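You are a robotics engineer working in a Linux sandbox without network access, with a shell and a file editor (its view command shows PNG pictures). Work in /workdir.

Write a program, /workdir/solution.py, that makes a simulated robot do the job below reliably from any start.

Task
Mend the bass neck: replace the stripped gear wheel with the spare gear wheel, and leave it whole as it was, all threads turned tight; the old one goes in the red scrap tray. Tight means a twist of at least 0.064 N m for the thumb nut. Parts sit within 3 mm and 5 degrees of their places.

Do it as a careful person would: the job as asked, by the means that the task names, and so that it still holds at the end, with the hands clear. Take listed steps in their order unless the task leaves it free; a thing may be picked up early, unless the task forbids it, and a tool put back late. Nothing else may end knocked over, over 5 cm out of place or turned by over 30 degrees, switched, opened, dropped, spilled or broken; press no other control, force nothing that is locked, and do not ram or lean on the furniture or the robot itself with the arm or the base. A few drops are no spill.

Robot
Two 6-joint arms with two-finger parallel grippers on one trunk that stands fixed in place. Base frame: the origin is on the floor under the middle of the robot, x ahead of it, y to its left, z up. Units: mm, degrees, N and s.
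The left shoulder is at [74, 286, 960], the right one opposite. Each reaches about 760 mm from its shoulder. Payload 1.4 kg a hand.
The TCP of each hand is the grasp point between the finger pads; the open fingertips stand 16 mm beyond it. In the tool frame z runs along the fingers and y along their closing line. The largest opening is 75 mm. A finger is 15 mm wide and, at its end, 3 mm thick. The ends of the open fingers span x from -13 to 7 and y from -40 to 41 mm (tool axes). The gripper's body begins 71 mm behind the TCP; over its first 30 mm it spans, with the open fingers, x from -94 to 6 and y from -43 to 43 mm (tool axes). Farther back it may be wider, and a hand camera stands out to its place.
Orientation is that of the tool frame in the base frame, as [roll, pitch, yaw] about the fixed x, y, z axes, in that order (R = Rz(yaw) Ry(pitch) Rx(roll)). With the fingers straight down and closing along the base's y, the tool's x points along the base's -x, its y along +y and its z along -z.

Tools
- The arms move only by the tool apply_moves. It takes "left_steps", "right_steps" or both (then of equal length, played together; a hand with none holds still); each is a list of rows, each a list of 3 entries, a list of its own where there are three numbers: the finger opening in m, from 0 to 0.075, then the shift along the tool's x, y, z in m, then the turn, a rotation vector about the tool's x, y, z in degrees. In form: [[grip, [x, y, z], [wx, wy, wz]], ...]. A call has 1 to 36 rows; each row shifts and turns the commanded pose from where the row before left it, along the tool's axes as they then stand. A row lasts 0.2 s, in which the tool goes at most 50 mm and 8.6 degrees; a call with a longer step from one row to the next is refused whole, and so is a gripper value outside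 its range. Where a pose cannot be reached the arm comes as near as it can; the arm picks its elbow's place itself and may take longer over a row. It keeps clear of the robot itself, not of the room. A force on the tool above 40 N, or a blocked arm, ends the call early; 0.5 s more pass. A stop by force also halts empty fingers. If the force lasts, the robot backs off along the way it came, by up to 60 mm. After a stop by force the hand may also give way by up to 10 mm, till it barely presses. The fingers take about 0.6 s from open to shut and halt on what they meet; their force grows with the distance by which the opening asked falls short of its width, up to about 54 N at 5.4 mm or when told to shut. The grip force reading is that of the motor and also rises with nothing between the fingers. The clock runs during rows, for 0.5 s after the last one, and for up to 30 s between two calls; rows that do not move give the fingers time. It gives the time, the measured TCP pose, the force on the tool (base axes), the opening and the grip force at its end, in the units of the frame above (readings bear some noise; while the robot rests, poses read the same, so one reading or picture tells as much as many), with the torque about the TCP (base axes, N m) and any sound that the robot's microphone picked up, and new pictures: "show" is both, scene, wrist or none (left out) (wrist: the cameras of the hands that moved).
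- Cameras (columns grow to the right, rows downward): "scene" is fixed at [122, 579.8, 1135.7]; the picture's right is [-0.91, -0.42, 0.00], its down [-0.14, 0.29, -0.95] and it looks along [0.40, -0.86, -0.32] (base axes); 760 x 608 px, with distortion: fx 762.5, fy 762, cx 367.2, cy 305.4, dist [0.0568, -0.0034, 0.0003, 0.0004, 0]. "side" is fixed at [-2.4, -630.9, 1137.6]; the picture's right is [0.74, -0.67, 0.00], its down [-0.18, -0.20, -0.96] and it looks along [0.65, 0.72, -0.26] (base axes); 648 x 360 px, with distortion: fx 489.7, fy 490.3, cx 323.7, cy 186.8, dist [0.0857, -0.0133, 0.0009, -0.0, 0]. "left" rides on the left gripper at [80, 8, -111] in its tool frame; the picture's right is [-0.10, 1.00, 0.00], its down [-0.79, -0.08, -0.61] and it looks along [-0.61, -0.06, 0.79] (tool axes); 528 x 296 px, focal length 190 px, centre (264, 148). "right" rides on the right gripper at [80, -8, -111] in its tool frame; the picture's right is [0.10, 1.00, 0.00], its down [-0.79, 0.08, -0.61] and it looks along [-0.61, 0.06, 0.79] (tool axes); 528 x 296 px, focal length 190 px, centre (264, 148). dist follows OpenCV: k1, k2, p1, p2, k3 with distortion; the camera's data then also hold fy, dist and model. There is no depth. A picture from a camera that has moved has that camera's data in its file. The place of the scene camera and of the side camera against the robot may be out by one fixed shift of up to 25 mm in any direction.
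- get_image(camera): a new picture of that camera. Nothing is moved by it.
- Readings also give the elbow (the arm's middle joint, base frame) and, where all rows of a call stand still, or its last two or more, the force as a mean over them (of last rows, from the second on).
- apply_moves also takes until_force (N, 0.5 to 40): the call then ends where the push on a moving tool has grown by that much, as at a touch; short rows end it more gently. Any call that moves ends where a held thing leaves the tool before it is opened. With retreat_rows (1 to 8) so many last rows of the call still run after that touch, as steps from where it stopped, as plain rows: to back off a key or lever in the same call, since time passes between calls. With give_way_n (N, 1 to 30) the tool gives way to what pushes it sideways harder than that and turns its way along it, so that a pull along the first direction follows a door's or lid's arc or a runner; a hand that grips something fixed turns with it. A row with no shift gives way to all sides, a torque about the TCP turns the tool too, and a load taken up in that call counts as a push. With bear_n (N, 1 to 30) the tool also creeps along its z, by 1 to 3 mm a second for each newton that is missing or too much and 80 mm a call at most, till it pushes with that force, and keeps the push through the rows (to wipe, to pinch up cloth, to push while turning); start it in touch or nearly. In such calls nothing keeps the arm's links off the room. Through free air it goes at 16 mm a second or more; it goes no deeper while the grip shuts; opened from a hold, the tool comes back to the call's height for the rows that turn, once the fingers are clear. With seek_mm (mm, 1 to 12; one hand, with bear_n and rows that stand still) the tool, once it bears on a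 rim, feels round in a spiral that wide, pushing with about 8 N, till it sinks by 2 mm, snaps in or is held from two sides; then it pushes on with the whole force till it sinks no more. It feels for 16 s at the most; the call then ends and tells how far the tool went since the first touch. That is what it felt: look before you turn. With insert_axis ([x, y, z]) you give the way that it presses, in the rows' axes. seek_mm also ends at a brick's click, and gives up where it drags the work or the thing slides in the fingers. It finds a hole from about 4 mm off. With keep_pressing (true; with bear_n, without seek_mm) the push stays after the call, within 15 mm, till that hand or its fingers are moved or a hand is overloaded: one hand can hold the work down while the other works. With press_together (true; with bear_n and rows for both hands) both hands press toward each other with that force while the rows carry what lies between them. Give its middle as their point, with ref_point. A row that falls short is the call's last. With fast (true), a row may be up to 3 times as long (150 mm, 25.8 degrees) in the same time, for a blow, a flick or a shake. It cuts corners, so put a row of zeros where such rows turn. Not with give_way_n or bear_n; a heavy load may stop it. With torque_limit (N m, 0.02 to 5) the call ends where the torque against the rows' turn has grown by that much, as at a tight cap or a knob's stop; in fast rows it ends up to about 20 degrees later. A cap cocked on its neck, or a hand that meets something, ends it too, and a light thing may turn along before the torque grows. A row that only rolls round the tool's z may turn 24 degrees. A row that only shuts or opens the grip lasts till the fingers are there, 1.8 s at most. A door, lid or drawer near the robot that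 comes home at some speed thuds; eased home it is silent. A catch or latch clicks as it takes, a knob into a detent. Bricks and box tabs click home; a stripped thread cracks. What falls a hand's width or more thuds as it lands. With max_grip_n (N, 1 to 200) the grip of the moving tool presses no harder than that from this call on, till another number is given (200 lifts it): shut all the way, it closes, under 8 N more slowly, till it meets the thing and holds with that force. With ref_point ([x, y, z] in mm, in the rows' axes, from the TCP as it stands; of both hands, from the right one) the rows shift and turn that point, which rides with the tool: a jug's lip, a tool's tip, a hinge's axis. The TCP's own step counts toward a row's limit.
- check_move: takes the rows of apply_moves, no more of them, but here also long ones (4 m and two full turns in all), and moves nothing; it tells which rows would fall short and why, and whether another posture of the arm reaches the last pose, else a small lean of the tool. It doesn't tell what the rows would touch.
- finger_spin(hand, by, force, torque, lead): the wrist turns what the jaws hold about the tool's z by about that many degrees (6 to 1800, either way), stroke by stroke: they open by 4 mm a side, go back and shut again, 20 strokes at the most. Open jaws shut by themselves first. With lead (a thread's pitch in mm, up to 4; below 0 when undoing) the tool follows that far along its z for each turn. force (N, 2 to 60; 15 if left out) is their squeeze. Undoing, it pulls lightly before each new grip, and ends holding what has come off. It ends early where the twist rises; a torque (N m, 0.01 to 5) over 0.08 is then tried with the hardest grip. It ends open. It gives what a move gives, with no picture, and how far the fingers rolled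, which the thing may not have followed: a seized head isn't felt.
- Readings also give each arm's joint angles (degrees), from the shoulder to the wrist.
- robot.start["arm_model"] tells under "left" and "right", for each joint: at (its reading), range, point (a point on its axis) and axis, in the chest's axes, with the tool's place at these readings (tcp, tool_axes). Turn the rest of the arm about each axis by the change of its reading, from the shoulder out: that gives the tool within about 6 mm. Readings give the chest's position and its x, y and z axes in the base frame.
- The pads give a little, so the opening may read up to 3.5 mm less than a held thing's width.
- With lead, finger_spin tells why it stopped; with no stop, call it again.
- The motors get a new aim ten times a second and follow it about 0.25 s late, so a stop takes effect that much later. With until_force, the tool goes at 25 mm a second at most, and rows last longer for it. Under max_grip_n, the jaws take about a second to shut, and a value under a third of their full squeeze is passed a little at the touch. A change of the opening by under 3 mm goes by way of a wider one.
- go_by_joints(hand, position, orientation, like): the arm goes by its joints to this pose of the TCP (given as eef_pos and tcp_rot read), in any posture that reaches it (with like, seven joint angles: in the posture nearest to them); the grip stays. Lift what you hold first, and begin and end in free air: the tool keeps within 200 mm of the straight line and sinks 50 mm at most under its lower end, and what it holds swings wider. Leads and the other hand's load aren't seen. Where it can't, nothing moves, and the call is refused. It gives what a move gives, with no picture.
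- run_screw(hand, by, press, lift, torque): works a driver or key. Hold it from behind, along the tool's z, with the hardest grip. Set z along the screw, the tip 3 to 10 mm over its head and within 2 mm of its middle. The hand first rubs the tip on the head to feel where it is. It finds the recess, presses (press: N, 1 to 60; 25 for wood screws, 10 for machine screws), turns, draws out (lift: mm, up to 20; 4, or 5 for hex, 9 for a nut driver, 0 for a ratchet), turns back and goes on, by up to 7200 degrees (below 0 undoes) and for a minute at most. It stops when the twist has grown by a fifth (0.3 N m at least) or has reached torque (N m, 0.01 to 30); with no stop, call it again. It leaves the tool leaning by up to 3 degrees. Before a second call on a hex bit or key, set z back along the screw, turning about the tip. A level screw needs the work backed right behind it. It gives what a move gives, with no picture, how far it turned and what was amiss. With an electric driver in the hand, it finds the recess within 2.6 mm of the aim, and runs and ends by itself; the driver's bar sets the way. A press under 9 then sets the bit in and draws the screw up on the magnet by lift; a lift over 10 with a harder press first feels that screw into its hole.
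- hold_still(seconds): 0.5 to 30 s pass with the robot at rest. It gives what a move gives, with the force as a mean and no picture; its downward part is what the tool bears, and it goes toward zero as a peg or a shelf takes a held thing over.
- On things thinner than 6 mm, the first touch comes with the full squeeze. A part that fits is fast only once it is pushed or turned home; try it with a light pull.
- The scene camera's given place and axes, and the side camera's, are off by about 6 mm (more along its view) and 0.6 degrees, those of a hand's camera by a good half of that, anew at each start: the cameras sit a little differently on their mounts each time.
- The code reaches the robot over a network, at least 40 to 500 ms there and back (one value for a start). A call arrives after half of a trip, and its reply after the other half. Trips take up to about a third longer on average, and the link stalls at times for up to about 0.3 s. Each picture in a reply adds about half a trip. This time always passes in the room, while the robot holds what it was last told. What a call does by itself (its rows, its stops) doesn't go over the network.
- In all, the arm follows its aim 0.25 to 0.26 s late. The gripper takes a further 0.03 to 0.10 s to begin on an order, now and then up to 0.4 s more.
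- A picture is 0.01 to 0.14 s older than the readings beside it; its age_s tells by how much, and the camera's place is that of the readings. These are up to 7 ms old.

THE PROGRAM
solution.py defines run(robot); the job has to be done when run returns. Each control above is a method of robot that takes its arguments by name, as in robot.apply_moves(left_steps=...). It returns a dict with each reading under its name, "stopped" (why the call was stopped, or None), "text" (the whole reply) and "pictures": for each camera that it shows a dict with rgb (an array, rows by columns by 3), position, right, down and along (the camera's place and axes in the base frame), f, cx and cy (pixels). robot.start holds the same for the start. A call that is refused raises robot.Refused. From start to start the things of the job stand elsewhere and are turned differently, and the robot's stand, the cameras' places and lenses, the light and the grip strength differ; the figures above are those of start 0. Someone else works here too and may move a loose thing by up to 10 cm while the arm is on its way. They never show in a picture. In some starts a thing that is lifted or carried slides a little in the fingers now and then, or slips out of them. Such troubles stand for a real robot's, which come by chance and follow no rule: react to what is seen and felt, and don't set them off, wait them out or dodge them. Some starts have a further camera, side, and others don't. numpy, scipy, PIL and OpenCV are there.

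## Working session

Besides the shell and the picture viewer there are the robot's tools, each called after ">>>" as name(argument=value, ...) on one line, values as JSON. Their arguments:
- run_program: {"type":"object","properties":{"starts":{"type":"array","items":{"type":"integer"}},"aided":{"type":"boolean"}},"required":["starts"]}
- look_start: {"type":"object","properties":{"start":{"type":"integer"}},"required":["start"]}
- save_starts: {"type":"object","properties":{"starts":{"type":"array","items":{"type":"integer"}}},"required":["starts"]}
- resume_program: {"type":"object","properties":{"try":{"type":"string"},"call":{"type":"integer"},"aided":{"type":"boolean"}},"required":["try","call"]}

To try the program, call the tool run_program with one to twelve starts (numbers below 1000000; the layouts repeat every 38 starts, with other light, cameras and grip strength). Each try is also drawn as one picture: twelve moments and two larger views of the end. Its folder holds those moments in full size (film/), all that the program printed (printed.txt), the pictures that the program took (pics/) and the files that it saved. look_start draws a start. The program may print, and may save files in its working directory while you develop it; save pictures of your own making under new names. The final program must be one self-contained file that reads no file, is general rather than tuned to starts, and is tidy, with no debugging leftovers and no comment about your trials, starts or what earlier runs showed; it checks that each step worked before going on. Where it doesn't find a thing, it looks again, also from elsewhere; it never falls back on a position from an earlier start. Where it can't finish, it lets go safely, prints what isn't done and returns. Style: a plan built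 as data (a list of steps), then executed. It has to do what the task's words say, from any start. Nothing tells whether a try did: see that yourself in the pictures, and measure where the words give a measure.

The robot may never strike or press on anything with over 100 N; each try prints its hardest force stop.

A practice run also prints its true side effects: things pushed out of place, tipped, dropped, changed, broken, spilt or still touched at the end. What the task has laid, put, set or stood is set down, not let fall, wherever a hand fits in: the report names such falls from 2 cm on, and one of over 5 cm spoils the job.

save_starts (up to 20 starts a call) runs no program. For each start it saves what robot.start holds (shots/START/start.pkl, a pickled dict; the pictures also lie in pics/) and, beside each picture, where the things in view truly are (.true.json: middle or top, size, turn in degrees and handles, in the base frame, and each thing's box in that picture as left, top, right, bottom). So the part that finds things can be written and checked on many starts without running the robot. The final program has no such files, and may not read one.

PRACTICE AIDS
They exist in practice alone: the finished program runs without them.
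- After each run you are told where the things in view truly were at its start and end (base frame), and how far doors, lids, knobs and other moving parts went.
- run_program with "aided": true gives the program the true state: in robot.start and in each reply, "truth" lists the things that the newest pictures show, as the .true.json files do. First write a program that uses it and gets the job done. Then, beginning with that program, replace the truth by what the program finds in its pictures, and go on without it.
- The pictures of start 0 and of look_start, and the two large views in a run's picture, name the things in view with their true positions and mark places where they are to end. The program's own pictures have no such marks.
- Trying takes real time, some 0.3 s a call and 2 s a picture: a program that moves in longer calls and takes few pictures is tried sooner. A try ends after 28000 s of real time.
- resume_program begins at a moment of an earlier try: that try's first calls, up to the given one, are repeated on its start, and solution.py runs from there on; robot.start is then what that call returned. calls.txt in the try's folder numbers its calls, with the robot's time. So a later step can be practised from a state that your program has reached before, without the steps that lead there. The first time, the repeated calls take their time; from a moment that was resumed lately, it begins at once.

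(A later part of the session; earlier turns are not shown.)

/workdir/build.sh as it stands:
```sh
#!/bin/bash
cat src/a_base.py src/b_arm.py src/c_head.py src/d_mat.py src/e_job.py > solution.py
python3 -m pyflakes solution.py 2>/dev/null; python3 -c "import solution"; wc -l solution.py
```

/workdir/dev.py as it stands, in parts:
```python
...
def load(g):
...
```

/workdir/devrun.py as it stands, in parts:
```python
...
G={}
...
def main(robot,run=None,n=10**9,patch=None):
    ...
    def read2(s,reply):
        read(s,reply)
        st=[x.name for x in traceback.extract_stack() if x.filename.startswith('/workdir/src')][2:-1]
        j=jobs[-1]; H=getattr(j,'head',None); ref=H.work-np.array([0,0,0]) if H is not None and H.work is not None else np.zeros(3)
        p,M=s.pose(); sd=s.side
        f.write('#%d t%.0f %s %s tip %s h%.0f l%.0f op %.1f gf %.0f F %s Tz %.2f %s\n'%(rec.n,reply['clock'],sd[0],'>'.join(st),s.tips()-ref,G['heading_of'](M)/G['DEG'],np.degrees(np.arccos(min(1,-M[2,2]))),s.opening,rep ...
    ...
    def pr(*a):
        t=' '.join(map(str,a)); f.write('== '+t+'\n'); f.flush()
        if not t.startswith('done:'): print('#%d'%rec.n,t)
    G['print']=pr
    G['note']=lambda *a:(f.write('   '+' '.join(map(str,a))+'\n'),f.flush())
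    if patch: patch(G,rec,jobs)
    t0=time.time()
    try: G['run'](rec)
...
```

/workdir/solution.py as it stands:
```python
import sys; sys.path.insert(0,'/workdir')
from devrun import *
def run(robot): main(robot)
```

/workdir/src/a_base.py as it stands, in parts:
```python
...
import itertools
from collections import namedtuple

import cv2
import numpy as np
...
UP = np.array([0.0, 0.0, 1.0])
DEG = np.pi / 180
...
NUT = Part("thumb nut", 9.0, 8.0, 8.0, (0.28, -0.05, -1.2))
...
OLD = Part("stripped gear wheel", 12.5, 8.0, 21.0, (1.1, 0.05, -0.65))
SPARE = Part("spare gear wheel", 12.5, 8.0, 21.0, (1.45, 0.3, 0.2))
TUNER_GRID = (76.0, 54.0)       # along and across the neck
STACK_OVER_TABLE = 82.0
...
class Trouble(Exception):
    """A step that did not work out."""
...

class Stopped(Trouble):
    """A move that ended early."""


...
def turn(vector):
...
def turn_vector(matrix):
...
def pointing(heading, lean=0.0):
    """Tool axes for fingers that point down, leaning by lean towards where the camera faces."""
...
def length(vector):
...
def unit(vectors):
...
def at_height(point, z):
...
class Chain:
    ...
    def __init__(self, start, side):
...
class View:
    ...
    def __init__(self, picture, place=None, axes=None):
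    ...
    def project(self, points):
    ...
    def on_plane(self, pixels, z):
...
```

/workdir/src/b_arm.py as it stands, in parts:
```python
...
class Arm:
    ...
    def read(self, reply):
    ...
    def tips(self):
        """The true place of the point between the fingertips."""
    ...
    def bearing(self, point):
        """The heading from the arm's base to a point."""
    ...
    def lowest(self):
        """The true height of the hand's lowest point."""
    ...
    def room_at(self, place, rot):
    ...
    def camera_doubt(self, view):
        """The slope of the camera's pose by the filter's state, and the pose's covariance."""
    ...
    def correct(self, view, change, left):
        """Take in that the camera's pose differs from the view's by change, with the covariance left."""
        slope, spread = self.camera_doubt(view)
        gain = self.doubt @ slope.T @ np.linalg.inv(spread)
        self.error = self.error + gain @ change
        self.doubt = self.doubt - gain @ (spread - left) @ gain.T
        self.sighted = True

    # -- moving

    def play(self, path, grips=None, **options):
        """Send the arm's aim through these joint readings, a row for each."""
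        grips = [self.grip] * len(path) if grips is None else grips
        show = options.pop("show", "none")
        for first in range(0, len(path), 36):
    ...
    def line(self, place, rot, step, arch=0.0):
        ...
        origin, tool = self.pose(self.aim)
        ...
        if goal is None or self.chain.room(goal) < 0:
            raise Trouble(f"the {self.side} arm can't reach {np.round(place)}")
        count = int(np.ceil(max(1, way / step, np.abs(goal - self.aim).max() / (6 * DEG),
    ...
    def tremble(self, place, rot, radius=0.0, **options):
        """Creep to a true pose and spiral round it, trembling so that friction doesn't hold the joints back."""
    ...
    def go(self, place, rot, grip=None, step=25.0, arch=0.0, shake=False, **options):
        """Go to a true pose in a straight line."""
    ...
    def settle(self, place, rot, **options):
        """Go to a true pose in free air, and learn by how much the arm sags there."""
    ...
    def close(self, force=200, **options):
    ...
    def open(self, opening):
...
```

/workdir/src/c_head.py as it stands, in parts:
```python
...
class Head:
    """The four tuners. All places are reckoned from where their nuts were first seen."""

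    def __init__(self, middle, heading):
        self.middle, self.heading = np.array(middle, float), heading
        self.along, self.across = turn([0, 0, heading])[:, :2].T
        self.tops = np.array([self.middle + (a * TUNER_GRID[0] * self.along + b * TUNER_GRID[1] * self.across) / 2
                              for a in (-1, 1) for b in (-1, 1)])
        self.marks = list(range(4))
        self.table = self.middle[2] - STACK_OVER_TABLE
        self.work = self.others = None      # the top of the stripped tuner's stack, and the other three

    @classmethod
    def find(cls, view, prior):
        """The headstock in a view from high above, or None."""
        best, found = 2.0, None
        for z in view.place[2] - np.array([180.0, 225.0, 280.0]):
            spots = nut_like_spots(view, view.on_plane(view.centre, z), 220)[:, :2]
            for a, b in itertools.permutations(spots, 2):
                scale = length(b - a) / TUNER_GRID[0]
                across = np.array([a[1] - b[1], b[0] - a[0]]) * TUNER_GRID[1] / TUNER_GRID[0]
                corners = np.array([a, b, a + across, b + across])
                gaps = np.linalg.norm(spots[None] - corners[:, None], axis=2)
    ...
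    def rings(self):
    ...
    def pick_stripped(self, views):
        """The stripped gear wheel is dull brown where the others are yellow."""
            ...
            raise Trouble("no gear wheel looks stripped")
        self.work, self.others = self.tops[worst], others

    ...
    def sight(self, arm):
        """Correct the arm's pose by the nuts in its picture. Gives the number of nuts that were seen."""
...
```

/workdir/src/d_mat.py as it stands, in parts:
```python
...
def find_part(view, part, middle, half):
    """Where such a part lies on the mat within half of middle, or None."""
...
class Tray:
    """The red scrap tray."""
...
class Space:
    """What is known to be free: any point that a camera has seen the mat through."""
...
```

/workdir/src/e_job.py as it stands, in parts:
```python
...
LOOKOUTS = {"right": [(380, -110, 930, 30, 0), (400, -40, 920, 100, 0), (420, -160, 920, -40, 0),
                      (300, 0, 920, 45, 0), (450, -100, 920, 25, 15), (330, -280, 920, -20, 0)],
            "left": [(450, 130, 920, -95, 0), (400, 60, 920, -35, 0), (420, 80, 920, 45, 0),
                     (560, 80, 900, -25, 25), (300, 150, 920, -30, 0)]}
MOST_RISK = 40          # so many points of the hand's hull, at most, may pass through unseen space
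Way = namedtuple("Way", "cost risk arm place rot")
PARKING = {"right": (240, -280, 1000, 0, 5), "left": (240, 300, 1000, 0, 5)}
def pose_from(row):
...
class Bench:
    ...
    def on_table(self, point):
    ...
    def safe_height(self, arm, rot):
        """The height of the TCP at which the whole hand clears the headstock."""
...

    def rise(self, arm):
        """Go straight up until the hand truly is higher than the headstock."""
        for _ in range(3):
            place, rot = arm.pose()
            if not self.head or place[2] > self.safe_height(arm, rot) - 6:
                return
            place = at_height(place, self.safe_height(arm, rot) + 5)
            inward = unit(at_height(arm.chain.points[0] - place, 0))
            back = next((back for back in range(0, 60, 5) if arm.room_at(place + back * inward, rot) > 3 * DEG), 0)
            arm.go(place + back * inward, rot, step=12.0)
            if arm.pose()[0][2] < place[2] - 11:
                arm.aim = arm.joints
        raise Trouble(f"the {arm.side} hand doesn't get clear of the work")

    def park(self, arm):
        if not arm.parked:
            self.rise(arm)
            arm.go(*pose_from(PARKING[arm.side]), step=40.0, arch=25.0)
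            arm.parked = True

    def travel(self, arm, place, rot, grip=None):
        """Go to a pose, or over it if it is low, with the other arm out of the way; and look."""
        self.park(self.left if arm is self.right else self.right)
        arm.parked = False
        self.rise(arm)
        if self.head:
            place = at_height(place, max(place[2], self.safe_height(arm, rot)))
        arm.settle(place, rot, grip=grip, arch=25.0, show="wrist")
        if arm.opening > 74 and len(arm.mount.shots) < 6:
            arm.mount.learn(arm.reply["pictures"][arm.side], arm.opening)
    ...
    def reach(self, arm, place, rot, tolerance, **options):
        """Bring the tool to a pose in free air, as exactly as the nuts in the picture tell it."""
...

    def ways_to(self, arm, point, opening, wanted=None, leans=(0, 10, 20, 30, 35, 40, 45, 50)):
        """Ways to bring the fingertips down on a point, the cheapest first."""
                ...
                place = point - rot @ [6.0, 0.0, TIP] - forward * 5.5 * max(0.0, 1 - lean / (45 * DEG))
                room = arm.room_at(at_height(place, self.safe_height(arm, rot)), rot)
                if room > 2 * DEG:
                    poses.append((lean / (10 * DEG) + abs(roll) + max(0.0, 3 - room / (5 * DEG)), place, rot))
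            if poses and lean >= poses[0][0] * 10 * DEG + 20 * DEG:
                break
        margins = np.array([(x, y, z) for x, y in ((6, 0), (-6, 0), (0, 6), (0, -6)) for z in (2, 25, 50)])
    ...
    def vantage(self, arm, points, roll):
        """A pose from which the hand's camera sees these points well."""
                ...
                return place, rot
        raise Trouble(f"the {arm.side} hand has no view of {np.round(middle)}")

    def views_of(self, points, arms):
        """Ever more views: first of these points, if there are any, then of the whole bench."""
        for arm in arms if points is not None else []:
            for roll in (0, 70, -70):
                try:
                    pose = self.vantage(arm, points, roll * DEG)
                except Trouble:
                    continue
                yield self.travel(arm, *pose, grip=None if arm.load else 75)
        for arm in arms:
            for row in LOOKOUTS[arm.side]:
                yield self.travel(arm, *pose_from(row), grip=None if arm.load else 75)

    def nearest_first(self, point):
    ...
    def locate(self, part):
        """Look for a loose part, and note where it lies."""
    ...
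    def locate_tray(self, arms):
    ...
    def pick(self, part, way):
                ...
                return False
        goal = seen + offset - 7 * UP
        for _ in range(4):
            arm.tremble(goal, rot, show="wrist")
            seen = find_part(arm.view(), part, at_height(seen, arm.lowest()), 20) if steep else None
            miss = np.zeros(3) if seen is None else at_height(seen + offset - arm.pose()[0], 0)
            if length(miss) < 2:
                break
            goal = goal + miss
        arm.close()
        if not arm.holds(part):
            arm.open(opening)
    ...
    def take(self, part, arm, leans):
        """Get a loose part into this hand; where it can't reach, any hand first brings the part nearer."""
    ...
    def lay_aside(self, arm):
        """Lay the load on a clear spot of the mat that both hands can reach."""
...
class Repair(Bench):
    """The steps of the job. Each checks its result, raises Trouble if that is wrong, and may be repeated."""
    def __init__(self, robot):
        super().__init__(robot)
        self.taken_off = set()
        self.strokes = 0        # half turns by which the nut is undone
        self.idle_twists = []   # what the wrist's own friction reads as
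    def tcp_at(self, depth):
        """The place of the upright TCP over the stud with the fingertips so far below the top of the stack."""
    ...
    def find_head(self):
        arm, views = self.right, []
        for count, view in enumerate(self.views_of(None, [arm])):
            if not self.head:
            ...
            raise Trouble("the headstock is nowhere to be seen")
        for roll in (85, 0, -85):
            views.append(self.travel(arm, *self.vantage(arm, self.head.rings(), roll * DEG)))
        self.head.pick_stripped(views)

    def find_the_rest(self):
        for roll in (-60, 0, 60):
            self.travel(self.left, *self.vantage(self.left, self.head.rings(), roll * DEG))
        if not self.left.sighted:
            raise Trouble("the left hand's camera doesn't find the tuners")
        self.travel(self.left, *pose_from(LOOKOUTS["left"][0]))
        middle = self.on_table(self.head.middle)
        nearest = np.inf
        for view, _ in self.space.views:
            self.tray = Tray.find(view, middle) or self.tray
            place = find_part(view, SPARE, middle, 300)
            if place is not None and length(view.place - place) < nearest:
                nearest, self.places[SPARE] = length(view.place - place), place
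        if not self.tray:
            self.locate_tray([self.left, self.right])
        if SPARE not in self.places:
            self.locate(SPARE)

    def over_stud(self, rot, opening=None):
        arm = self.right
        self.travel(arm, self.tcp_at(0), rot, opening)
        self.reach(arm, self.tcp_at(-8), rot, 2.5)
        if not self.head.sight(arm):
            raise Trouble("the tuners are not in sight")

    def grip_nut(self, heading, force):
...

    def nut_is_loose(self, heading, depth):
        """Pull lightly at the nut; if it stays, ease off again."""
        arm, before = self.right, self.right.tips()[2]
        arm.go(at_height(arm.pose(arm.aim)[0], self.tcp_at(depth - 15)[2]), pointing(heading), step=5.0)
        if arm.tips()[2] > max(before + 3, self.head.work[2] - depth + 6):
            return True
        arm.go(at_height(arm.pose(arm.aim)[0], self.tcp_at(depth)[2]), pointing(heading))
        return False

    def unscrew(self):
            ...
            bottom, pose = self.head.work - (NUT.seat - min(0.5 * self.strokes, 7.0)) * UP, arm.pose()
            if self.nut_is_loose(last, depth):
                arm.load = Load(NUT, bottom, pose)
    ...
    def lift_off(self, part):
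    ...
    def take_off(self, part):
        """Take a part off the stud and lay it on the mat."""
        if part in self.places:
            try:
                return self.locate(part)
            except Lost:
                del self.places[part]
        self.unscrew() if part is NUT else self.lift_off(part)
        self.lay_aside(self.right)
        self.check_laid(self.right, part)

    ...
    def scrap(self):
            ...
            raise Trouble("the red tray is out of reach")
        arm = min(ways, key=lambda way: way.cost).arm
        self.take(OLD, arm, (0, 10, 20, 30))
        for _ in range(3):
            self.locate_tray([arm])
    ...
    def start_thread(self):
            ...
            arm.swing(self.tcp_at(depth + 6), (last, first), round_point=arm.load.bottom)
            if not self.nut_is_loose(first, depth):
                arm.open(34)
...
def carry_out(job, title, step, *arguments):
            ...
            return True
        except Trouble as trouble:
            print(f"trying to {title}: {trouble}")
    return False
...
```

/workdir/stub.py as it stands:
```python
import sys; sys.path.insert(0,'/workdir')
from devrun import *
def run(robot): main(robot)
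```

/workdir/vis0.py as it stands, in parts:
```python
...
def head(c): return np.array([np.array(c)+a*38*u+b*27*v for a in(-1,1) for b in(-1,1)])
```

```bash
cd /workdir; mkdir -p old/src_v2; cp src/*.py old/src_v2/; python3 - <<'EOF'
import re
p='src/e_job.py'; s=open(p).read()
def rep(a,b):
    global s
    assert s.count(a)==1,(s.count(a),a)
    s=s.replace(a,b)

rep('''    def rise(self, arm):
        """Go straight up until the hand truly is higher than the headstock."""
        for _ in range(3):
            place, rot = arm.pose()
            if not self.head or place[2] > self.safe_height(arm, rot) - 6:
                return
            place = at_height(place, self.safe_height(arm, rot) + 5)
            inward = unit(at_height(arm.chain.points[0] - place, 0))
            back = next((back for back in range(0, 60, 5) if arm.room_at(place + back * inward, rot) > 3 * DEG), 0)
            arm.go(place + back * inward, rot, step=12.0)
            if arm.pose()[0][2] < place[2] - 11:
                arm.aim = arm.joints
        raise Trouble(f"the {arm.side} hand doesn't get clear of the work")

    def park(self, arm):
        if not arm.parked:
            self.rise(arm)
            arm.go(*pose_from(PARKING[arm.side]), step=40.0, arch=25.0)
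            arm.parked = True
''','''    def aloft(self, arm, place, rot, extra=0.0):
        """The pose nearest to this one that the arm reaches with the whole hand above the headstock."""
        out = turn([0, 0, arm.bearing(place)])
        for back, tilt in ((0, 0), (0, 4), (15, 0), (0, 9), (30, 4), (0, 15), (60, 4), (60, 15)):
            spot, axes = place - back * out[:, 0], turn(-tilt * DEG * out[:, 1]) @ rot
            if self.head:
                spot[2] = max(spot[2], self.safe_height(arm, axes) + extra)
            if arm.room_at(spot, axes) > 2 * DEG:
                return spot, axes
        raise OutOfReach(f"the {arm.side} arm can't reach {np.round(place)}")

    def rise(self, arm):
        """Go straight up until the hand truly is higher than the headstock."""
        for _ in range(3):
            place, rot = arm.pose()
            if not self.head or place[2] > self.safe_height(arm, rot) - 6:
                return
            place, rot = self.aloft(arm, place, rot, 5.0)
            arm.go(place, rot, step=12.0)
            if arm.pose()[0][2] < place[2] - 11:
                arm.aim = arm.joints
        raise Trouble(f"the {arm.side} hand doesn't get clear of the work")

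    def park(self, arm):
        if not arm.parked:
            self.rise(arm)
            arm.go(*self.aloft(arm, *pose_from(PARKING[arm.side])), step=40.0, arch=25.0)
            arm.parked = True
''')
rep('''        self.park(self.left if arm is self.right else self.right)
        arm.parked = False
        self.rise(arm)
        if self.head:
            place = at_height(place, max(place[2], self.safe_height(arm, rot)))
        arm.settle(place, rot, grip=grip, arch=25.0, show="wrist")
''','''        place, rot = self.aloft(arm, place, rot)
        self.park(self.left if arm is self.right else self.right)
        arm.parked = False
        self.rise(arm)
        arm.settle(place, rot, grip=grip, arch=25.0, show="wrist")
''')
rep('''leans=(0, 10, 20, 30, 35, 40, 45, 50)):''','''leans=LEANS):''')
rep('''                room = arm.room_at(at_height(place, self.safe_height(arm, rot)), rot)
                if room > 2 * DEG:
                    poses.append((lean / (10 * DEG) + abs(roll) + max(0.0, 3 - room / (5 * DEG)), place, rot))
            if poses and lean >= poses[0][0] * 10 * DEG + 20 * DEG:
''','''                room = arm.room_at(place - 10 * UP, rot)
                room = min(room, arm.room_at(place + 40 * UP, rot)) if room > 4 * DEG else room
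                if room > 4 * DEG:
                    poses.append((lean / (10 * DEG) + abs(roll) + max(0.0, 3.5 - room / (5 * DEG)), place, rot))
            if poses and lean >= poses[0][0] * 10 * DEG + 20 * DEG:
''')
rep('''MOST_RISK = 40 ''','''LEANS = (0, 10, 20, 30, 35, 40, 45, 50, 55)
MOST_RISK = 40 ''')
rep('''        raise Trouble(f"the {arm.side} hand has no view of {np.round(middle)}")

    def views_of(self, points, arms):
        """Ever more views: first of these points, if there are any, then of the whole bench."""
        for arm in arms if points is not None else []:
            for roll in (0, 70, -70):
                try:
                    pose = self.vantage(arm, points, roll * DEG)
                except Trouble:
                    continue
                yield self.travel(arm, *pose, grip=None if arm.load else 75)
        for arm in arms:
            for row in LOOKOUTS[arm.side]:
                yield self.travel(arm, *pose_from(row), grip=None if arm.load else 75)
''','''        raise OutOfReach(f"the {arm.side} hand has no view of {np.round(middle)}")

    def close_views(self, arm, points, rolls=(0, 70, -70)):
        """Views of these points from several sides."""
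        for roll in rolls:
            with suppress(OutOfReach):
                yield self.travel(arm, *self.vantage(arm, points, roll * DEG), grip=None if arm.load else 75)

    def wide_views(self, arm):
        """Views of the whole bench."""
        for row in LOOKOUTS[arm.side]:
            with suppress(OutOfReach):
                yield self.travel(arm, *pose_from(row), grip=None if arm.load else 75)

    def views_of(self, points, arms):
        """Ever more views: first of these points, if there are any, then of the whole bench."""
        for arm in arms if points is not None else []:
            yield from self.close_views(arm, points)
        for arm in arms:
            yield from self.wide_views(arm)
''')
rep('''        goal = seen + offset - 7 * UP
        for _ in range(4):
            arm.tremble(goal, rot, show="wrist")
            seen = find_part(arm.view(), part, at_height(seen, arm.lowest()), 20) if steep else None
            miss = np.zeros(3) if seen is None else at_height(seen + offset - arm.pose()[0], 0)
            if length(miss) < 2:
                break
            goal = goal + miss
        arm.close()
''','''        goal = seen + offset - 7 * UP + TOUCH_DRIFT * at_height(rot[:, 0], 0)
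        for again in range(4):
            if again:
                arm.tremble(goal + 15 * UP, rot)
            arm.tremble(goal, rot, show="wrist")
            seen = find_part(arm.view(), part, at_height(seen, arm.lowest()), 20) if steep else None
            miss = np.zeros(3) if seen is None else at_height(seen + offset - arm.pose()[0], 0)
            if (np.abs(miss @ rot[:, :2]) < (2.2, 4.5)).all():
                break
            goal = goal + miss
        arm.close()
''')
rep('''MOST_RISK = 40 ''','''TOUCH_DRIFT = 2.0       # the soft arm's fingertips slide forward by so much as they come down on something
MOST_RISK = 40 ''')
rep('''        for count, view in enumerate(self.views_of(None, [arm])):''','''        for count, view in enumerate(self.wide_views(arm)):''')
rep('''        for roll in (85, 0, -85):
            views.append(self.travel(arm, *self.vantage(arm, self.head.rings(), roll * DEG)))
        self.head.pick_stripped(views)

    def find_the_rest(self):
        for roll in (-60, 0, 60):
            self.travel(self.left, *self.vantage(self.left, self.head.rings(), roll * DEG))
        if not self.left.sighted:
            raise Trouble("the left hand's camera doesn't find the tuners")
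        self.travel(self.left, *pose_from(LOOKOUTS["left"][0]))
        middle = self.on_table(self.head.middle)
        nearest = np.inf
        for view, _ in self.space.views:
            self.tray = Tray.find(view, middle) or self.tray
            place = find_part(view, SPARE, middle, 300)
            if place is not None and length(view.place - place) < nearest:
                nearest, self.places[SPARE] = length(view.place - place), place
        if not self.tray:
            self.locate_tray([self.left, self.right])
        if SPARE not in self.places:
            self.locate(SPARE)

    def over_stud(self, rot, opening=None):
        arm = self.right
        self.travel(arm, self.tcp_at(0), rot, opening)
        self.reach(arm, self.tcp_at(-8), rot, 2.5)
        if not self.head.sight(arm):
            raise Trouble("the tuners are not in sight")
''','''        self.head.pick_stripped(views + list(self.close_views(arm, self.head.rings(), (85, 0, -85))))

    def find_the_rest(self):
        list(self.close_views(self.left, self.head.rings(), (-60, 0, 60)))
        next(self.wide_views(self.left), None)
        if not self.left.sighted:
            raise Trouble("the left hand's camera doesn't find the tuners")
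        middle = self.on_table(self.head.middle)
        to_spare = to_tray = np.inf
        for view, _ in self.space.views:
            tray, place = Tray.find(view, middle), find_part(view, SPARE, middle, 300)
            if tray and length(view.place - tray.middle) < to_tray:
                to_tray, self.tray = length(view.place - tray.middle), tray
            if place is not None and length(view.place - place) < to_spare:
                to_spare, self.places[SPARE] = length(view.place - place), place
        if not self.tray:
            self.locate_tray([self.left, self.right])
        if SPARE not in self.places:
            self.locate(SPARE)

    def follow_neck(self):
        """Find the headstock anew, in case that someone has moved it."""
        for view in self.wide_views(self.right):
            found = Head.find(view, self.right.camera_doubt(view)[1])
            if found:
                self.head.move(view.on_plane(view.project(found.middle), self.head.middle[2]), found.heading)
                self.space = Space()
                for arm in (self.right, self.left):
                    arm.mistrust()
                list(self.close_views(self.right, self.head.rings(), (85, 0, -85)))
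                return

    def over_stud(self, rot, opening=None):
        arm = self.right
        self.travel(arm, self.tcp_at(0), rot, opening)
        self.reach(arm, self.tcp_at(-8), rot, 2.5)
        if not self.head.sight(arm):
            self.follow_neck()
            raise Trouble("the tuners are not where they were")
''')
rep('''    def nut_is_loose(self, heading, depth):
        """Pull lightly at the nut; if it stays, ease off again."""
        arm, before = self.right, self.right.tips()[2]
        arm.go(at_height(arm.pose(arm.aim)[0], self.tcp_at(depth - 15)[2]), pointing(heading), step=5.0)
        if arm.tips()[2] > max(before + 3, self.head.work[2] - depth + 6):
            return True
        arm.go(at_height(arm.pose(arm.aim)[0], self.tcp_at(depth)[2]), pointing(heading))
        return False
''','''    def nut_is_loose(self, heading):
        """Pull lightly at the nut, and once more if it follows; if it stays, ease off again."""
        arm = self.right
        start = at_height(arm.pose(arm.aim)[0], arm.pose()[0][2])
        for pull in (10.0, 16.0):
            arm.tremble(start + pull * UP, pointing(heading))
            if arm.pose()[0][2] < start[2] + pull - 6:
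                arm.go(start, pointing(heading))
                return False
        return True
''')
rep('''            if self.nut_is_loose(last, depth):''','''            if self.nut_is_loose(last):''')
rep('''            if not self.nut_is_loose(first, depth):''','''            if not self.nut_is_loose(first):''')
rep('''        if part in self.places:
            try:
                return self.locate(part)
            except Lost:
                del self.places[part]
        self.unscrew() if part is NUT else self.lift_off(part)
        self.lay_aside(self.right)
''','''        if part in self.places and (self.attempt % 2 == 0 or length((self.places[part] - self.head.work)[:2]) > 15):
            with suppress(Lost):
                return self.locate(part)
        self.unscrew() if part is NUT else self.lift_off(part)
        self.places.pop(part, None)
        self.lay_aside(self.right)
''')
rep('''        arm = min(ways, key=lambda way: way.cost).arm
        self.take(OLD, arm, (0, 10, 20, 30))
''','''        way = min(ways, key=lambda way: way.cost)
        arm, lean = way.arm, np.arccos(-way.rot[2, 2]) / DEG
        self.take(OLD, arm, [choice for choice in LEANS if lean - 38 < choice < max(lean - 10, 31)])
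''')
rep('''        except Trouble as trouble:
            print(f"trying to {title}: {trouble}")''','''        except Exception as trouble:
            print(f"trying to {title}: {trouble}")''')
rep('''        self.taken_off = set()\n''','')
open(p,'w').write(s)

p='src/a_base.py'; s=open(p).read()
rep('''from collections import namedtuple
''','''from collections import namedtuple
from contextlib import suppress
''')
rep('''class Stopped(Trouble):''','''class OutOfReach(Trouble):
    """A pose that an arm can't take."""


class Stopped(Trouble):''')
open(p,'w').write(s)

p='src/b_arm.py'; s=open(p).read()
rep('''            raise Trouble(f"the {self.side} arm can't reach {np.round(place)}")''','''            raise OutOfReach(f"the {self.side} arm can't reach {np.round(place)}")''')
rep('''    # -- moving
''','''    def mistrust(self):
        """Allow for a new shift and turn of the arm against the nuts."""
        self.doubt = self.doubt + np.diag([2 * DEG] + [0.0] * 11 + [15.0, 15.0, 1.0]) ** 2

    # -- moving
''')
open(p,'w').write(s)

p='src/c_head.py'; s=open(p).read()
rep('''    def __init__(self, middle, heading):
        self.middle, self.heading = np.array(middle, float), heading
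        self.along, self.across = turn([0, 0, heading])[:, :2].T
        self.tops = np.array([self.middle + (a * TUNER_GRID[0] * self.along + b * TUNER_GRID[1] * self.across) / 2
                              for a in (-1, 1) for b in (-1, 1)])
        self.marks = list(range(4))
        self.table = self.middle[2] - STACK_OVER_TABLE
        self.work = self.others = None      # the top of the stripped tuner's stack, and the other three
''','''    def __init__(self, middle, heading):
        self.heading = heading
        self.move(middle, heading)
        self.table = self.middle[2] - STACK_OVER_TABLE
        self.marks = list(range(4))         # the tuners whose nuts serve as landmarks
        self.stripped = self.others = None

    def move(self, middle, heading):
        """Put the headstock at a new place, turned by less than a quarter turn."""
        self.middle = np.array(middle, float)
        self.heading += (heading - self.heading + 90 * DEG) % np.pi - 90 * DEG
        corners = [(a * TUNER_GRID[0] / 2, b * TUNER_GRID[1] / 2, 0) for a in (-1, 1) for b in (-1, 1)]
        self.tops = self.middle + corners @ turn([0, 0, self.heading]).T

    @property
    def work(self):
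        """The top of the stripped tuner's stack."""
        return self.tops[self.stripped]
''')
rep('''        self.work, self.others = self.tops[worst], others''','''        self.stripped, self.others = worst, others''')
open(p,'w').write(s)

p='devrun.py'; s=open(p).read()
rep('''H.work-np.array([0,0,0]) if H is not None and H.work is not None else''','''H.work if H is not None and H.stripped is not None else''')
rep('''        t=' '.join(map(str,a)); f.write''','''        t=' '.join(map(str,a))
        import sys
        e=sys.exc_info()[1]
        if e is not None and not isinstance(e,G['Trouble']): t+='\\n'+traceback.format_exc()[-700:]
        f.write''')
open(p,'w').write(s)
EOF
grep -n "along\b\|\.across" src/*.py | grep -v "^src/a_base" ; ./build.sh; cat t14.py | head -40
```

```text
src/e_job.py:335:        """Gear wheels are gripped across the neck, clear of the worm; the washer along it, in full view."""
1517 solution.py
# joint-space command vs reading, right arm
from dev import *
import sys; G={}; load(G); globals().update({k:v for k,v in G.items() if k[0]!='_'})
def series(run,side='right'):
    L=readlog(run); st=L[0][2]; ch=Chain(st,side)
    def q_of(o):
        rough=np.radians(np.array(o[side+'_joint angles'])[Chain.JOINTS])
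        rot=Rotation.from_euler('xyz',o[side+'_tcp_rot'],degrees=True).as_matrix()
        return ch.solve(np.array(o[side+'_eef_pos']),rot,rough)
    q=q_of(st); p,R=ch.pose(q); qc=q.copy(); out=[]
    T={}
    for l in open(f'runs/{run}/trace.txt'):
        if l[0]=='#': T[int(l.split()[0][1:])]=l.split()[3]
    for n,(name,kw,o) in enumerate(L):
        if name!='apply_moves' or side+'_steps' not in kw: continue
        path=[]
        for g,s,w in kw[side+'_steps']:
            p=p+R@np.array(s)*1000; R=R@turn(np.radians(w)); qq=ch.solve(p,R,qc); qc=qc if qq is None else qq; path.append(qc)
        if o['stopped']: break
        q=q_of(o); tcp,_,A,P=ch.links(q); F=np.array(o[side+'_contact_force']); M=np.array(o[side+'_torque'])
        tau=np.array([A[j]@(M+np.cross(tcp-P[j],F)/1000) for j in range(6)])
        out.append(dict(n=n,path=np.array(path),q=q,tau=tau,tag=T.get(n,''),tcp=tcp,J=np.cross(A,tcp-P).T))
    return out
if __name__=='__main__':
    S=series(sys.argv[1])
    for a,s in zip(S,S[1:]):
        if int(sys.argv[2])<=s['n']<=int(sys.argv[3]):
            print(s['n'],s['tag'][-26:].ljust(26),'dcmd',np.degrees(s['path'][-1]-a['path'][-1]),'dq',np.degrees(s['q']-a['q']),'lag',np.degrees(s['path'][-1]-s['q']),'tau',s['tau'][:4])
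```

```bash
cd /workdir; ls shots/0 shots/0/pics; python3 -c "
import json,glob
T=json.load(open(glob.glob('shots/0/pics/*scene*.true.json')[0]))
T=T if isinstance(T,list) else T[list(T)[0]]
for t in T: print({k:v for k,v in t.items() if k not in('box',)})
" | cut -c1-200 | head -40
```

```text
shots/0:
pics
start.pkl

shots/0/pics:
000_left.json
000_left.png
000_left.true.json
000_right.json
000_right.png
000_right.true.json
000_scene.json
000_scene.png
000_scene.true.json
000_side.json
000_side.png
000_side.true.jsonTraceback (most recent call last):
  File "<string>", line 5, in <module>
    for t in T: print({k:v for k,v in t.items() if k not in('box',)})
             ^
TypeError: 'float' object is not iterable
```

```bash
cd /workdir; python3 -c "
import json,glob
T=json.load(open('shots/0/pics/000_scene.true.json'))
print(list(T))
for t in T['things']: print({k:v for k,v in t.items() if k not in('box',)})
" | cut -c1-170 | head -40
```

```text
['time_s', 'things']
{'name': 'brass gear wheel', 'centre': [458.0, -115.0, 805.0], 'size': [26.0, 26.0, 8.0], 'yaw': 135.0, 'tilt': 0, 'foot_top_z': [801.0, 809.0]}
{'name': 'nylon thrust washer', 'centre': [458.0, -115.0, 812.0], 'size': [16.0, 16.0, 5.0], 'yaw': 135.0, 'tilt': 0, 'foot_top_z': [809.0, 814.0]}
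{'name': 'brass gear wheel', 'centre': [496.0, -76.0, 805.0], 'size': [26.0, 26.0, 8.0], 'yaw': 135.0, 'tilt': 0, 'foot_top_z': [801.0, 809.0]}
{'name': 'nylon thrust washer', 'centre': [496.0, -76.0, 812.0], 'size': [16.0, 16.0, 5.0], 'yaw': 135.0, 'tilt': 0, 'foot_top_z': [809.0, 814.0]}
{'name': 'spare gear wheel', 'centre': [309.0, 65.0, 744.0], 'size': [26.0, 26.0, 8.0], 'yaw': -153.0, 'tilt': 0, 'foot_top_z': [740.0, 748.0]}
{'name': 'nylon thrust washer', 'centre': [404.0, -61.0, 812.0], 'size': [16.0, 16.0, 5.0], 'yaw': 135.0, 'tilt': 0, 'foot_top_z': [809.0, 814.0]}
{'name': 'brass gear wheel', 'centre': [443.0, -23.0, 805.0], 'size': [26.0, 26.0, 8.0], 'yaw': 135.0, 'tilt': 0, 'foot_top_z': [801.0, 809.0]}
{'name': 'nylon thrust washer', 'centre': [443.0, -23.0, 812.0], 'size': [16.0, 16.0, 5.0], 'yaw': 135.0, 'tilt': 0, 'foot_top_z': [809.0, 814.0]}
{'name': 'thumb nut', 'centre': [458.0, -115.0, 818.0], 'size': [18.0, 18.0, 8.0], 'yaw': 135.0, 'tilt': 0, 'foot_top_z': [814.0, 822.0]}
{'name': 'thumb nut', 'centre': [496.0, -76.0, 818.0], 'size': [18.0, 18.0, 8.0], 'yaw': 135.0, 'tilt': 0, 'foot_top_z': [814.0, 822.0]}
{'name': 'thumb nut', 'centre': [404.0, -61.0, 818.0], 'size': [18.0, 18.0, 8.0], 'yaw': 135.0, 'tilt': 0, 'foot_top_z': [814.0, 822.0]}
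{'name': 'thumb nut', 'centre': [443.0, -23.0, 818.0], 'size': [18.0, 18.0, 8.0], 'yaw': 135.0, 'tilt': 0, 'foot_top_z': [814.0, 822.0]}
{'name': 'stripped gear wheel', 'centre': [404.0, -61.0, 805.0], 'size': [26.0, 26.0, 8.0], 'yaw': 135.0, 'tilt': 0, 'foot_top_z': [801.0, 809.0]}
{'name': 'red scrap tray', 'top': [530.0, 123.0, 744.0], 'size': [100.0, 70.0], 'yaw': -56.0}
{'name': 'red pole magnet', 'centre': [339.0, 144.0, 752.0], 'size': [10.0, 10.0, 19.0], 'yaw': -45.0, 'tilt': 0, 'foot_top_z': [743.0, 762.0]}
{'name': 'blue pole magnet', 'centre': [371.0, 113.0, 752.0], 'size': [10.0, 10.0, 19.0], 'yaw': -45.0, 'tilt': 0, 'foot_top_z': [743.0, 762.0]}
```

```bash
cd /workdir; cat > t21.py <<'EOF'
# reach check over all layouts
from dev import *
import json,sys; G={}; load(G); globals().update({k:v for k,v in G.items() if k[0]!='_'})
class R: pass
rng=np.random.default_rng(int(sys.argv[1]))
for n in range(38):
    r=R(); r.start=pickle.load(open(f'shots/{n}/start.pkl','rb')); T={}
    for f in glob.glob(f'shots/{n}/pics/*.true.json'):
        for t in json.load(open(f))['things']: T.setdefault(t['name'],t)
    G['Mount'].learn=lambda *a:None
    j=Repair(r); g=np.array(T['stripped gear wheel']['centre']); j.head=Head(g+[46,-8,17],135*DEG)
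    j.risk=lambda p,w=None:np.zeros(p.shape[:-1])
    for a in (j.left,j.right): a.error[:6]=rng.normal(size=6)*np.array([1.5,1,1.5,2,2,2])*DEG
    out='%2d'%n
    for nm,key in(('red scrap tray','top'),('spare gear wheel','centre')):
        if nm not in T: out+=' no '+nm; continue
        p=np.array(T[nm][key]); p[2]=744 if key=='top' else 740
        out+=' | %s'%p[:2].astype(int)
        for a in (j.left,j.right):
            w=j.ways_to(a,p,40)
            if not w: out+=' %s:none'%a.side[0]; continue
            w=w[0]
            try: q,ax=j.aloft(a,w.place,w.rot,5.0); al='%d/%d'%(length((q-w.place)[:2]),length(turn_vector(ax.T@w.rot))/DEG+.5)
            except OutOfReach: al='NOALOFT'
            out+=' %s:l%d c%.1f %s'%(a.side[0],np.arccos(-w.rot[2,2])/DEG+.5,w.cost,al)
    print(out)
EOF
time python3 t21.py 0
```

```text
 0 | [530 123] l:l10 c1.1 0/0 r:l35 c3.6 0/4 | [309  65] l:l0 c0.1 0/0 r:l0 c0.1 0/0
 1 | [539  63] l:l20 c2.1 0/0 r:l30 c3.1 0/0 | [360  51] l:l0 c0.1 0/0 r:l0 c0.1 0/0
 2 | [636  93] l:l30 c3.1 0/4 r:l55 c5.6 0/0 | [293  79] l:l0 c0.1 0/0 r:l0 c0.1 0/0
 3 | [620 135] l:l30 c3.1 0/0 r:l55 c5.6 0/0 | [240  22] l:l0 c0.1 0/0 r:l0 c0.1 0/0
 4 | [549 122] l:l10 c1.1 0/4 r:l40 c4.1 0/0 | [284  18] l:l0 c0.1 0/0 r:l0 c0.1 0/0
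 5 | [682  24] l:l50 c5.1 0/0 r:l55 c5.6 0/0 | [311  -3] l:l0 c0.1 0/0 r:l0 c0.1 0/0
 6 | [576 109] l:l20 c2.1 0/0 r:l45 c4.6 0/0 | [313   2] l:l0 c0.1 0/0 r:l0 c0.1 0/0
 7 | [714  70] l:l50 c5.4 0/4 r:none | [316 -33] l:l0 c0.1 0/0 r:l0 c0.1 0/0
 8 | [615  76] l:l30 c3.1 0/0 r:l45 c4.6 0/4 | [312   2] l:l0 c0.1 0/0 r:l0 c0.1 0/0
 9 | [611  58] l:l30 c3.1 0/0 r:l45 c4.6 0/0 | [314  33] l:l0 c0.1 0/0 r:l0 c0.1 0/0
10 | [616  32] l:l35 c3.6 0/0 r:l40 c4.1 0/0 | [305  22] l:l0 c0.1 0/0 r:l0 c0.1 0/0
11 | [687  67] l:l45 c4.6 0/0 r:none | [454 107] l:l0 c0.1 0/0 r:l20 c2.1 0/4
12 | [629  21] l:l35 c3.6 0/4 r:l40 c4.1 0/4 | [297  99] l:l0 c0.1 0/0 r:l0 c0.1 0/0
13 | [694   7] l:l55 c5.6 0/0 r:l55 c5.6 0/0 | [267  66] l:l0 c0.1 0/0 r:l0 c0.1 0/0
14 | [656  78] l:l40 c4.1 0/0 r:l55 c5.6 0/0 | [298  37] l:l0 c0.1 0/0 r:l0 c0.1 0/0
15 | [665  47] l:l45 c4.6 0/0 r:l55 c5.6 0/0 | [306  33] l:l0 c0.1 0/0 r:l0 c0.1 0/0
16 | [575 100] l:l20 c2.1 0/0 r:l40 c4.1 0/4 | [274  62] l:l0 c0.1 0/0 r:l0 c0.1 0/0
17 | [602 133] l:l20 c2.1 0/4 r:l50 c5.1 0/4 | [560  -2] l:l30 c3.1 0/0 r:l30 c3.1 0/0
18 | [608 130] l:l30 c3.1 0/0 r:l55 c5.6 0/0 | [289  82] l:l0 c0.1 0/0 r:l0 c0.1 0/0
19 | [670  79] l:l40 c4.1 0/4 r:none | [631 -46] l:l45 c4.6 0/0 r:l35 c3.6 0/0
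20 | [665  52] l:l40 c4.3 0/4 r:l55 c5.6 0/0 | [270 -21] l:l0 c0.1 0/0 r:l0 c0.1 0/0
21 | [666  45] l:l45 c4.6 0/0 r:l55 c5.6 0/0 | [502  56] l:l10 c1.1 0/0 r:l20 c2.1 0/4
22 | [610 137] l:l30 c3.1 0/0 r:l55 c5.6 0/0 | [327  50] l:l0 c0.1 0/0 r:l0 c0.1 0/0
23 | [646 132] l:l30 c3.1 0/4 r:none | [315   5] l:l0 c0.1 0/0 r:l0 c0.1 0/0
24 | [602 117] l:l30 c3.1 0/0 r:l50 c5.1 0/0 | [298  34] l:l0 c0.1 0/0 r:l0 c0.1 0/0
25 | [540  88] l:l20 c2.1 0/0 r:l35 c3.6 0/0 | [222  32] l:l0 c0.1 0/0 r:l0 c0.1 0/0
26 | [644  88] l:l35 c3.6 0/0 r:l55 c5.6 0/0 | [288  10] l:l0 c0.1 0/0 r:l0 c0.1 0/0
27 | [595 114] l:l20 c2.1 0/4 r:l50 c5.1 0/0 | [274  51] l:l0 c0.1 0/0 r:l0 c0.1 0/0
28 | [632   6] l:l40 c4.1 0/0 r:l40 c4.1 0/4 | [294 -46] l:l0 c0.1 0/0 r:l0 c0.1 0/0
29 | [540  92] l:l10 c1.1 0/4 r:l35 c3.6 0/0 | [304  30] l:l0 c0.1 0/0 r:l0 c0.1 0/0
30 | [618  87] l:l30 c3.1 0/0 r:l50 c5.1 0/0 | [252 121] l:l0 c0.1 0/0 r:l0 c0.1 0/0
31 | [614 106] l:l30 c3.1 0/0 r:l50 c5.1 0/0 | [332 -65] l:l0 c0.1 0/0 r:l0 c0.1 0/0
32 | [627  44] l:l35 c3.6 0/0 r:l45 c4.6 0/0 | [539  93] l:l10 c1.1 0/4 r:l35 c3.6 0/0
33 | [610 139] l:l30 c3.1 0/0 r:l55 c5.6 0/0 | [ 429 -220] l:l40 c4.1 0/0 r:l0 c0.1 0/0
34 | [597  35] l:l30 c3.1 0/0 r:l35 c3.6 0/4 | [297   2] l:l0 c0.1 0/0 r:l0 c0.1 0/0
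35 | [602 110] l:l30 c3.1 0/0 r:l50 c5.1 0/0 | [277  78] l:l0 c0.1 0/0 r:l0 c0.1 0/0
36 | [577  57] l:l30 c3.1 0/0 r:l35 c3.6 0/4 | [280 -22] l:l0 c0.1 0/0 r:l0 c0.1 0/0
37 | [569  81] l:l20 c2.1 0/0 r:l40 c4.1 0/0 | [344  46] l:l0 c0.1 0/0 r:l0 c0.1 0/0
real	3m24.338s
user	3m23.983s
sys	0m0.234s
```

```bash
cd /workdir; cp stub.py solution.py; df -h . | tail -1; du -sh runs; (nohup bash -c 'for i in $(seq 1 40); do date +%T; free -m | sed -n 2p; ps -eo rss,pcpu,cmd --sort=-rss | head -4 | cut -c1-100; ps -e | grep -c python; sleep 120; done' > tmp/mon.txt 2>&1 &)
```

```text
/dev/vda        252G  2.7G   79G   4% /
1.1G	runs
```

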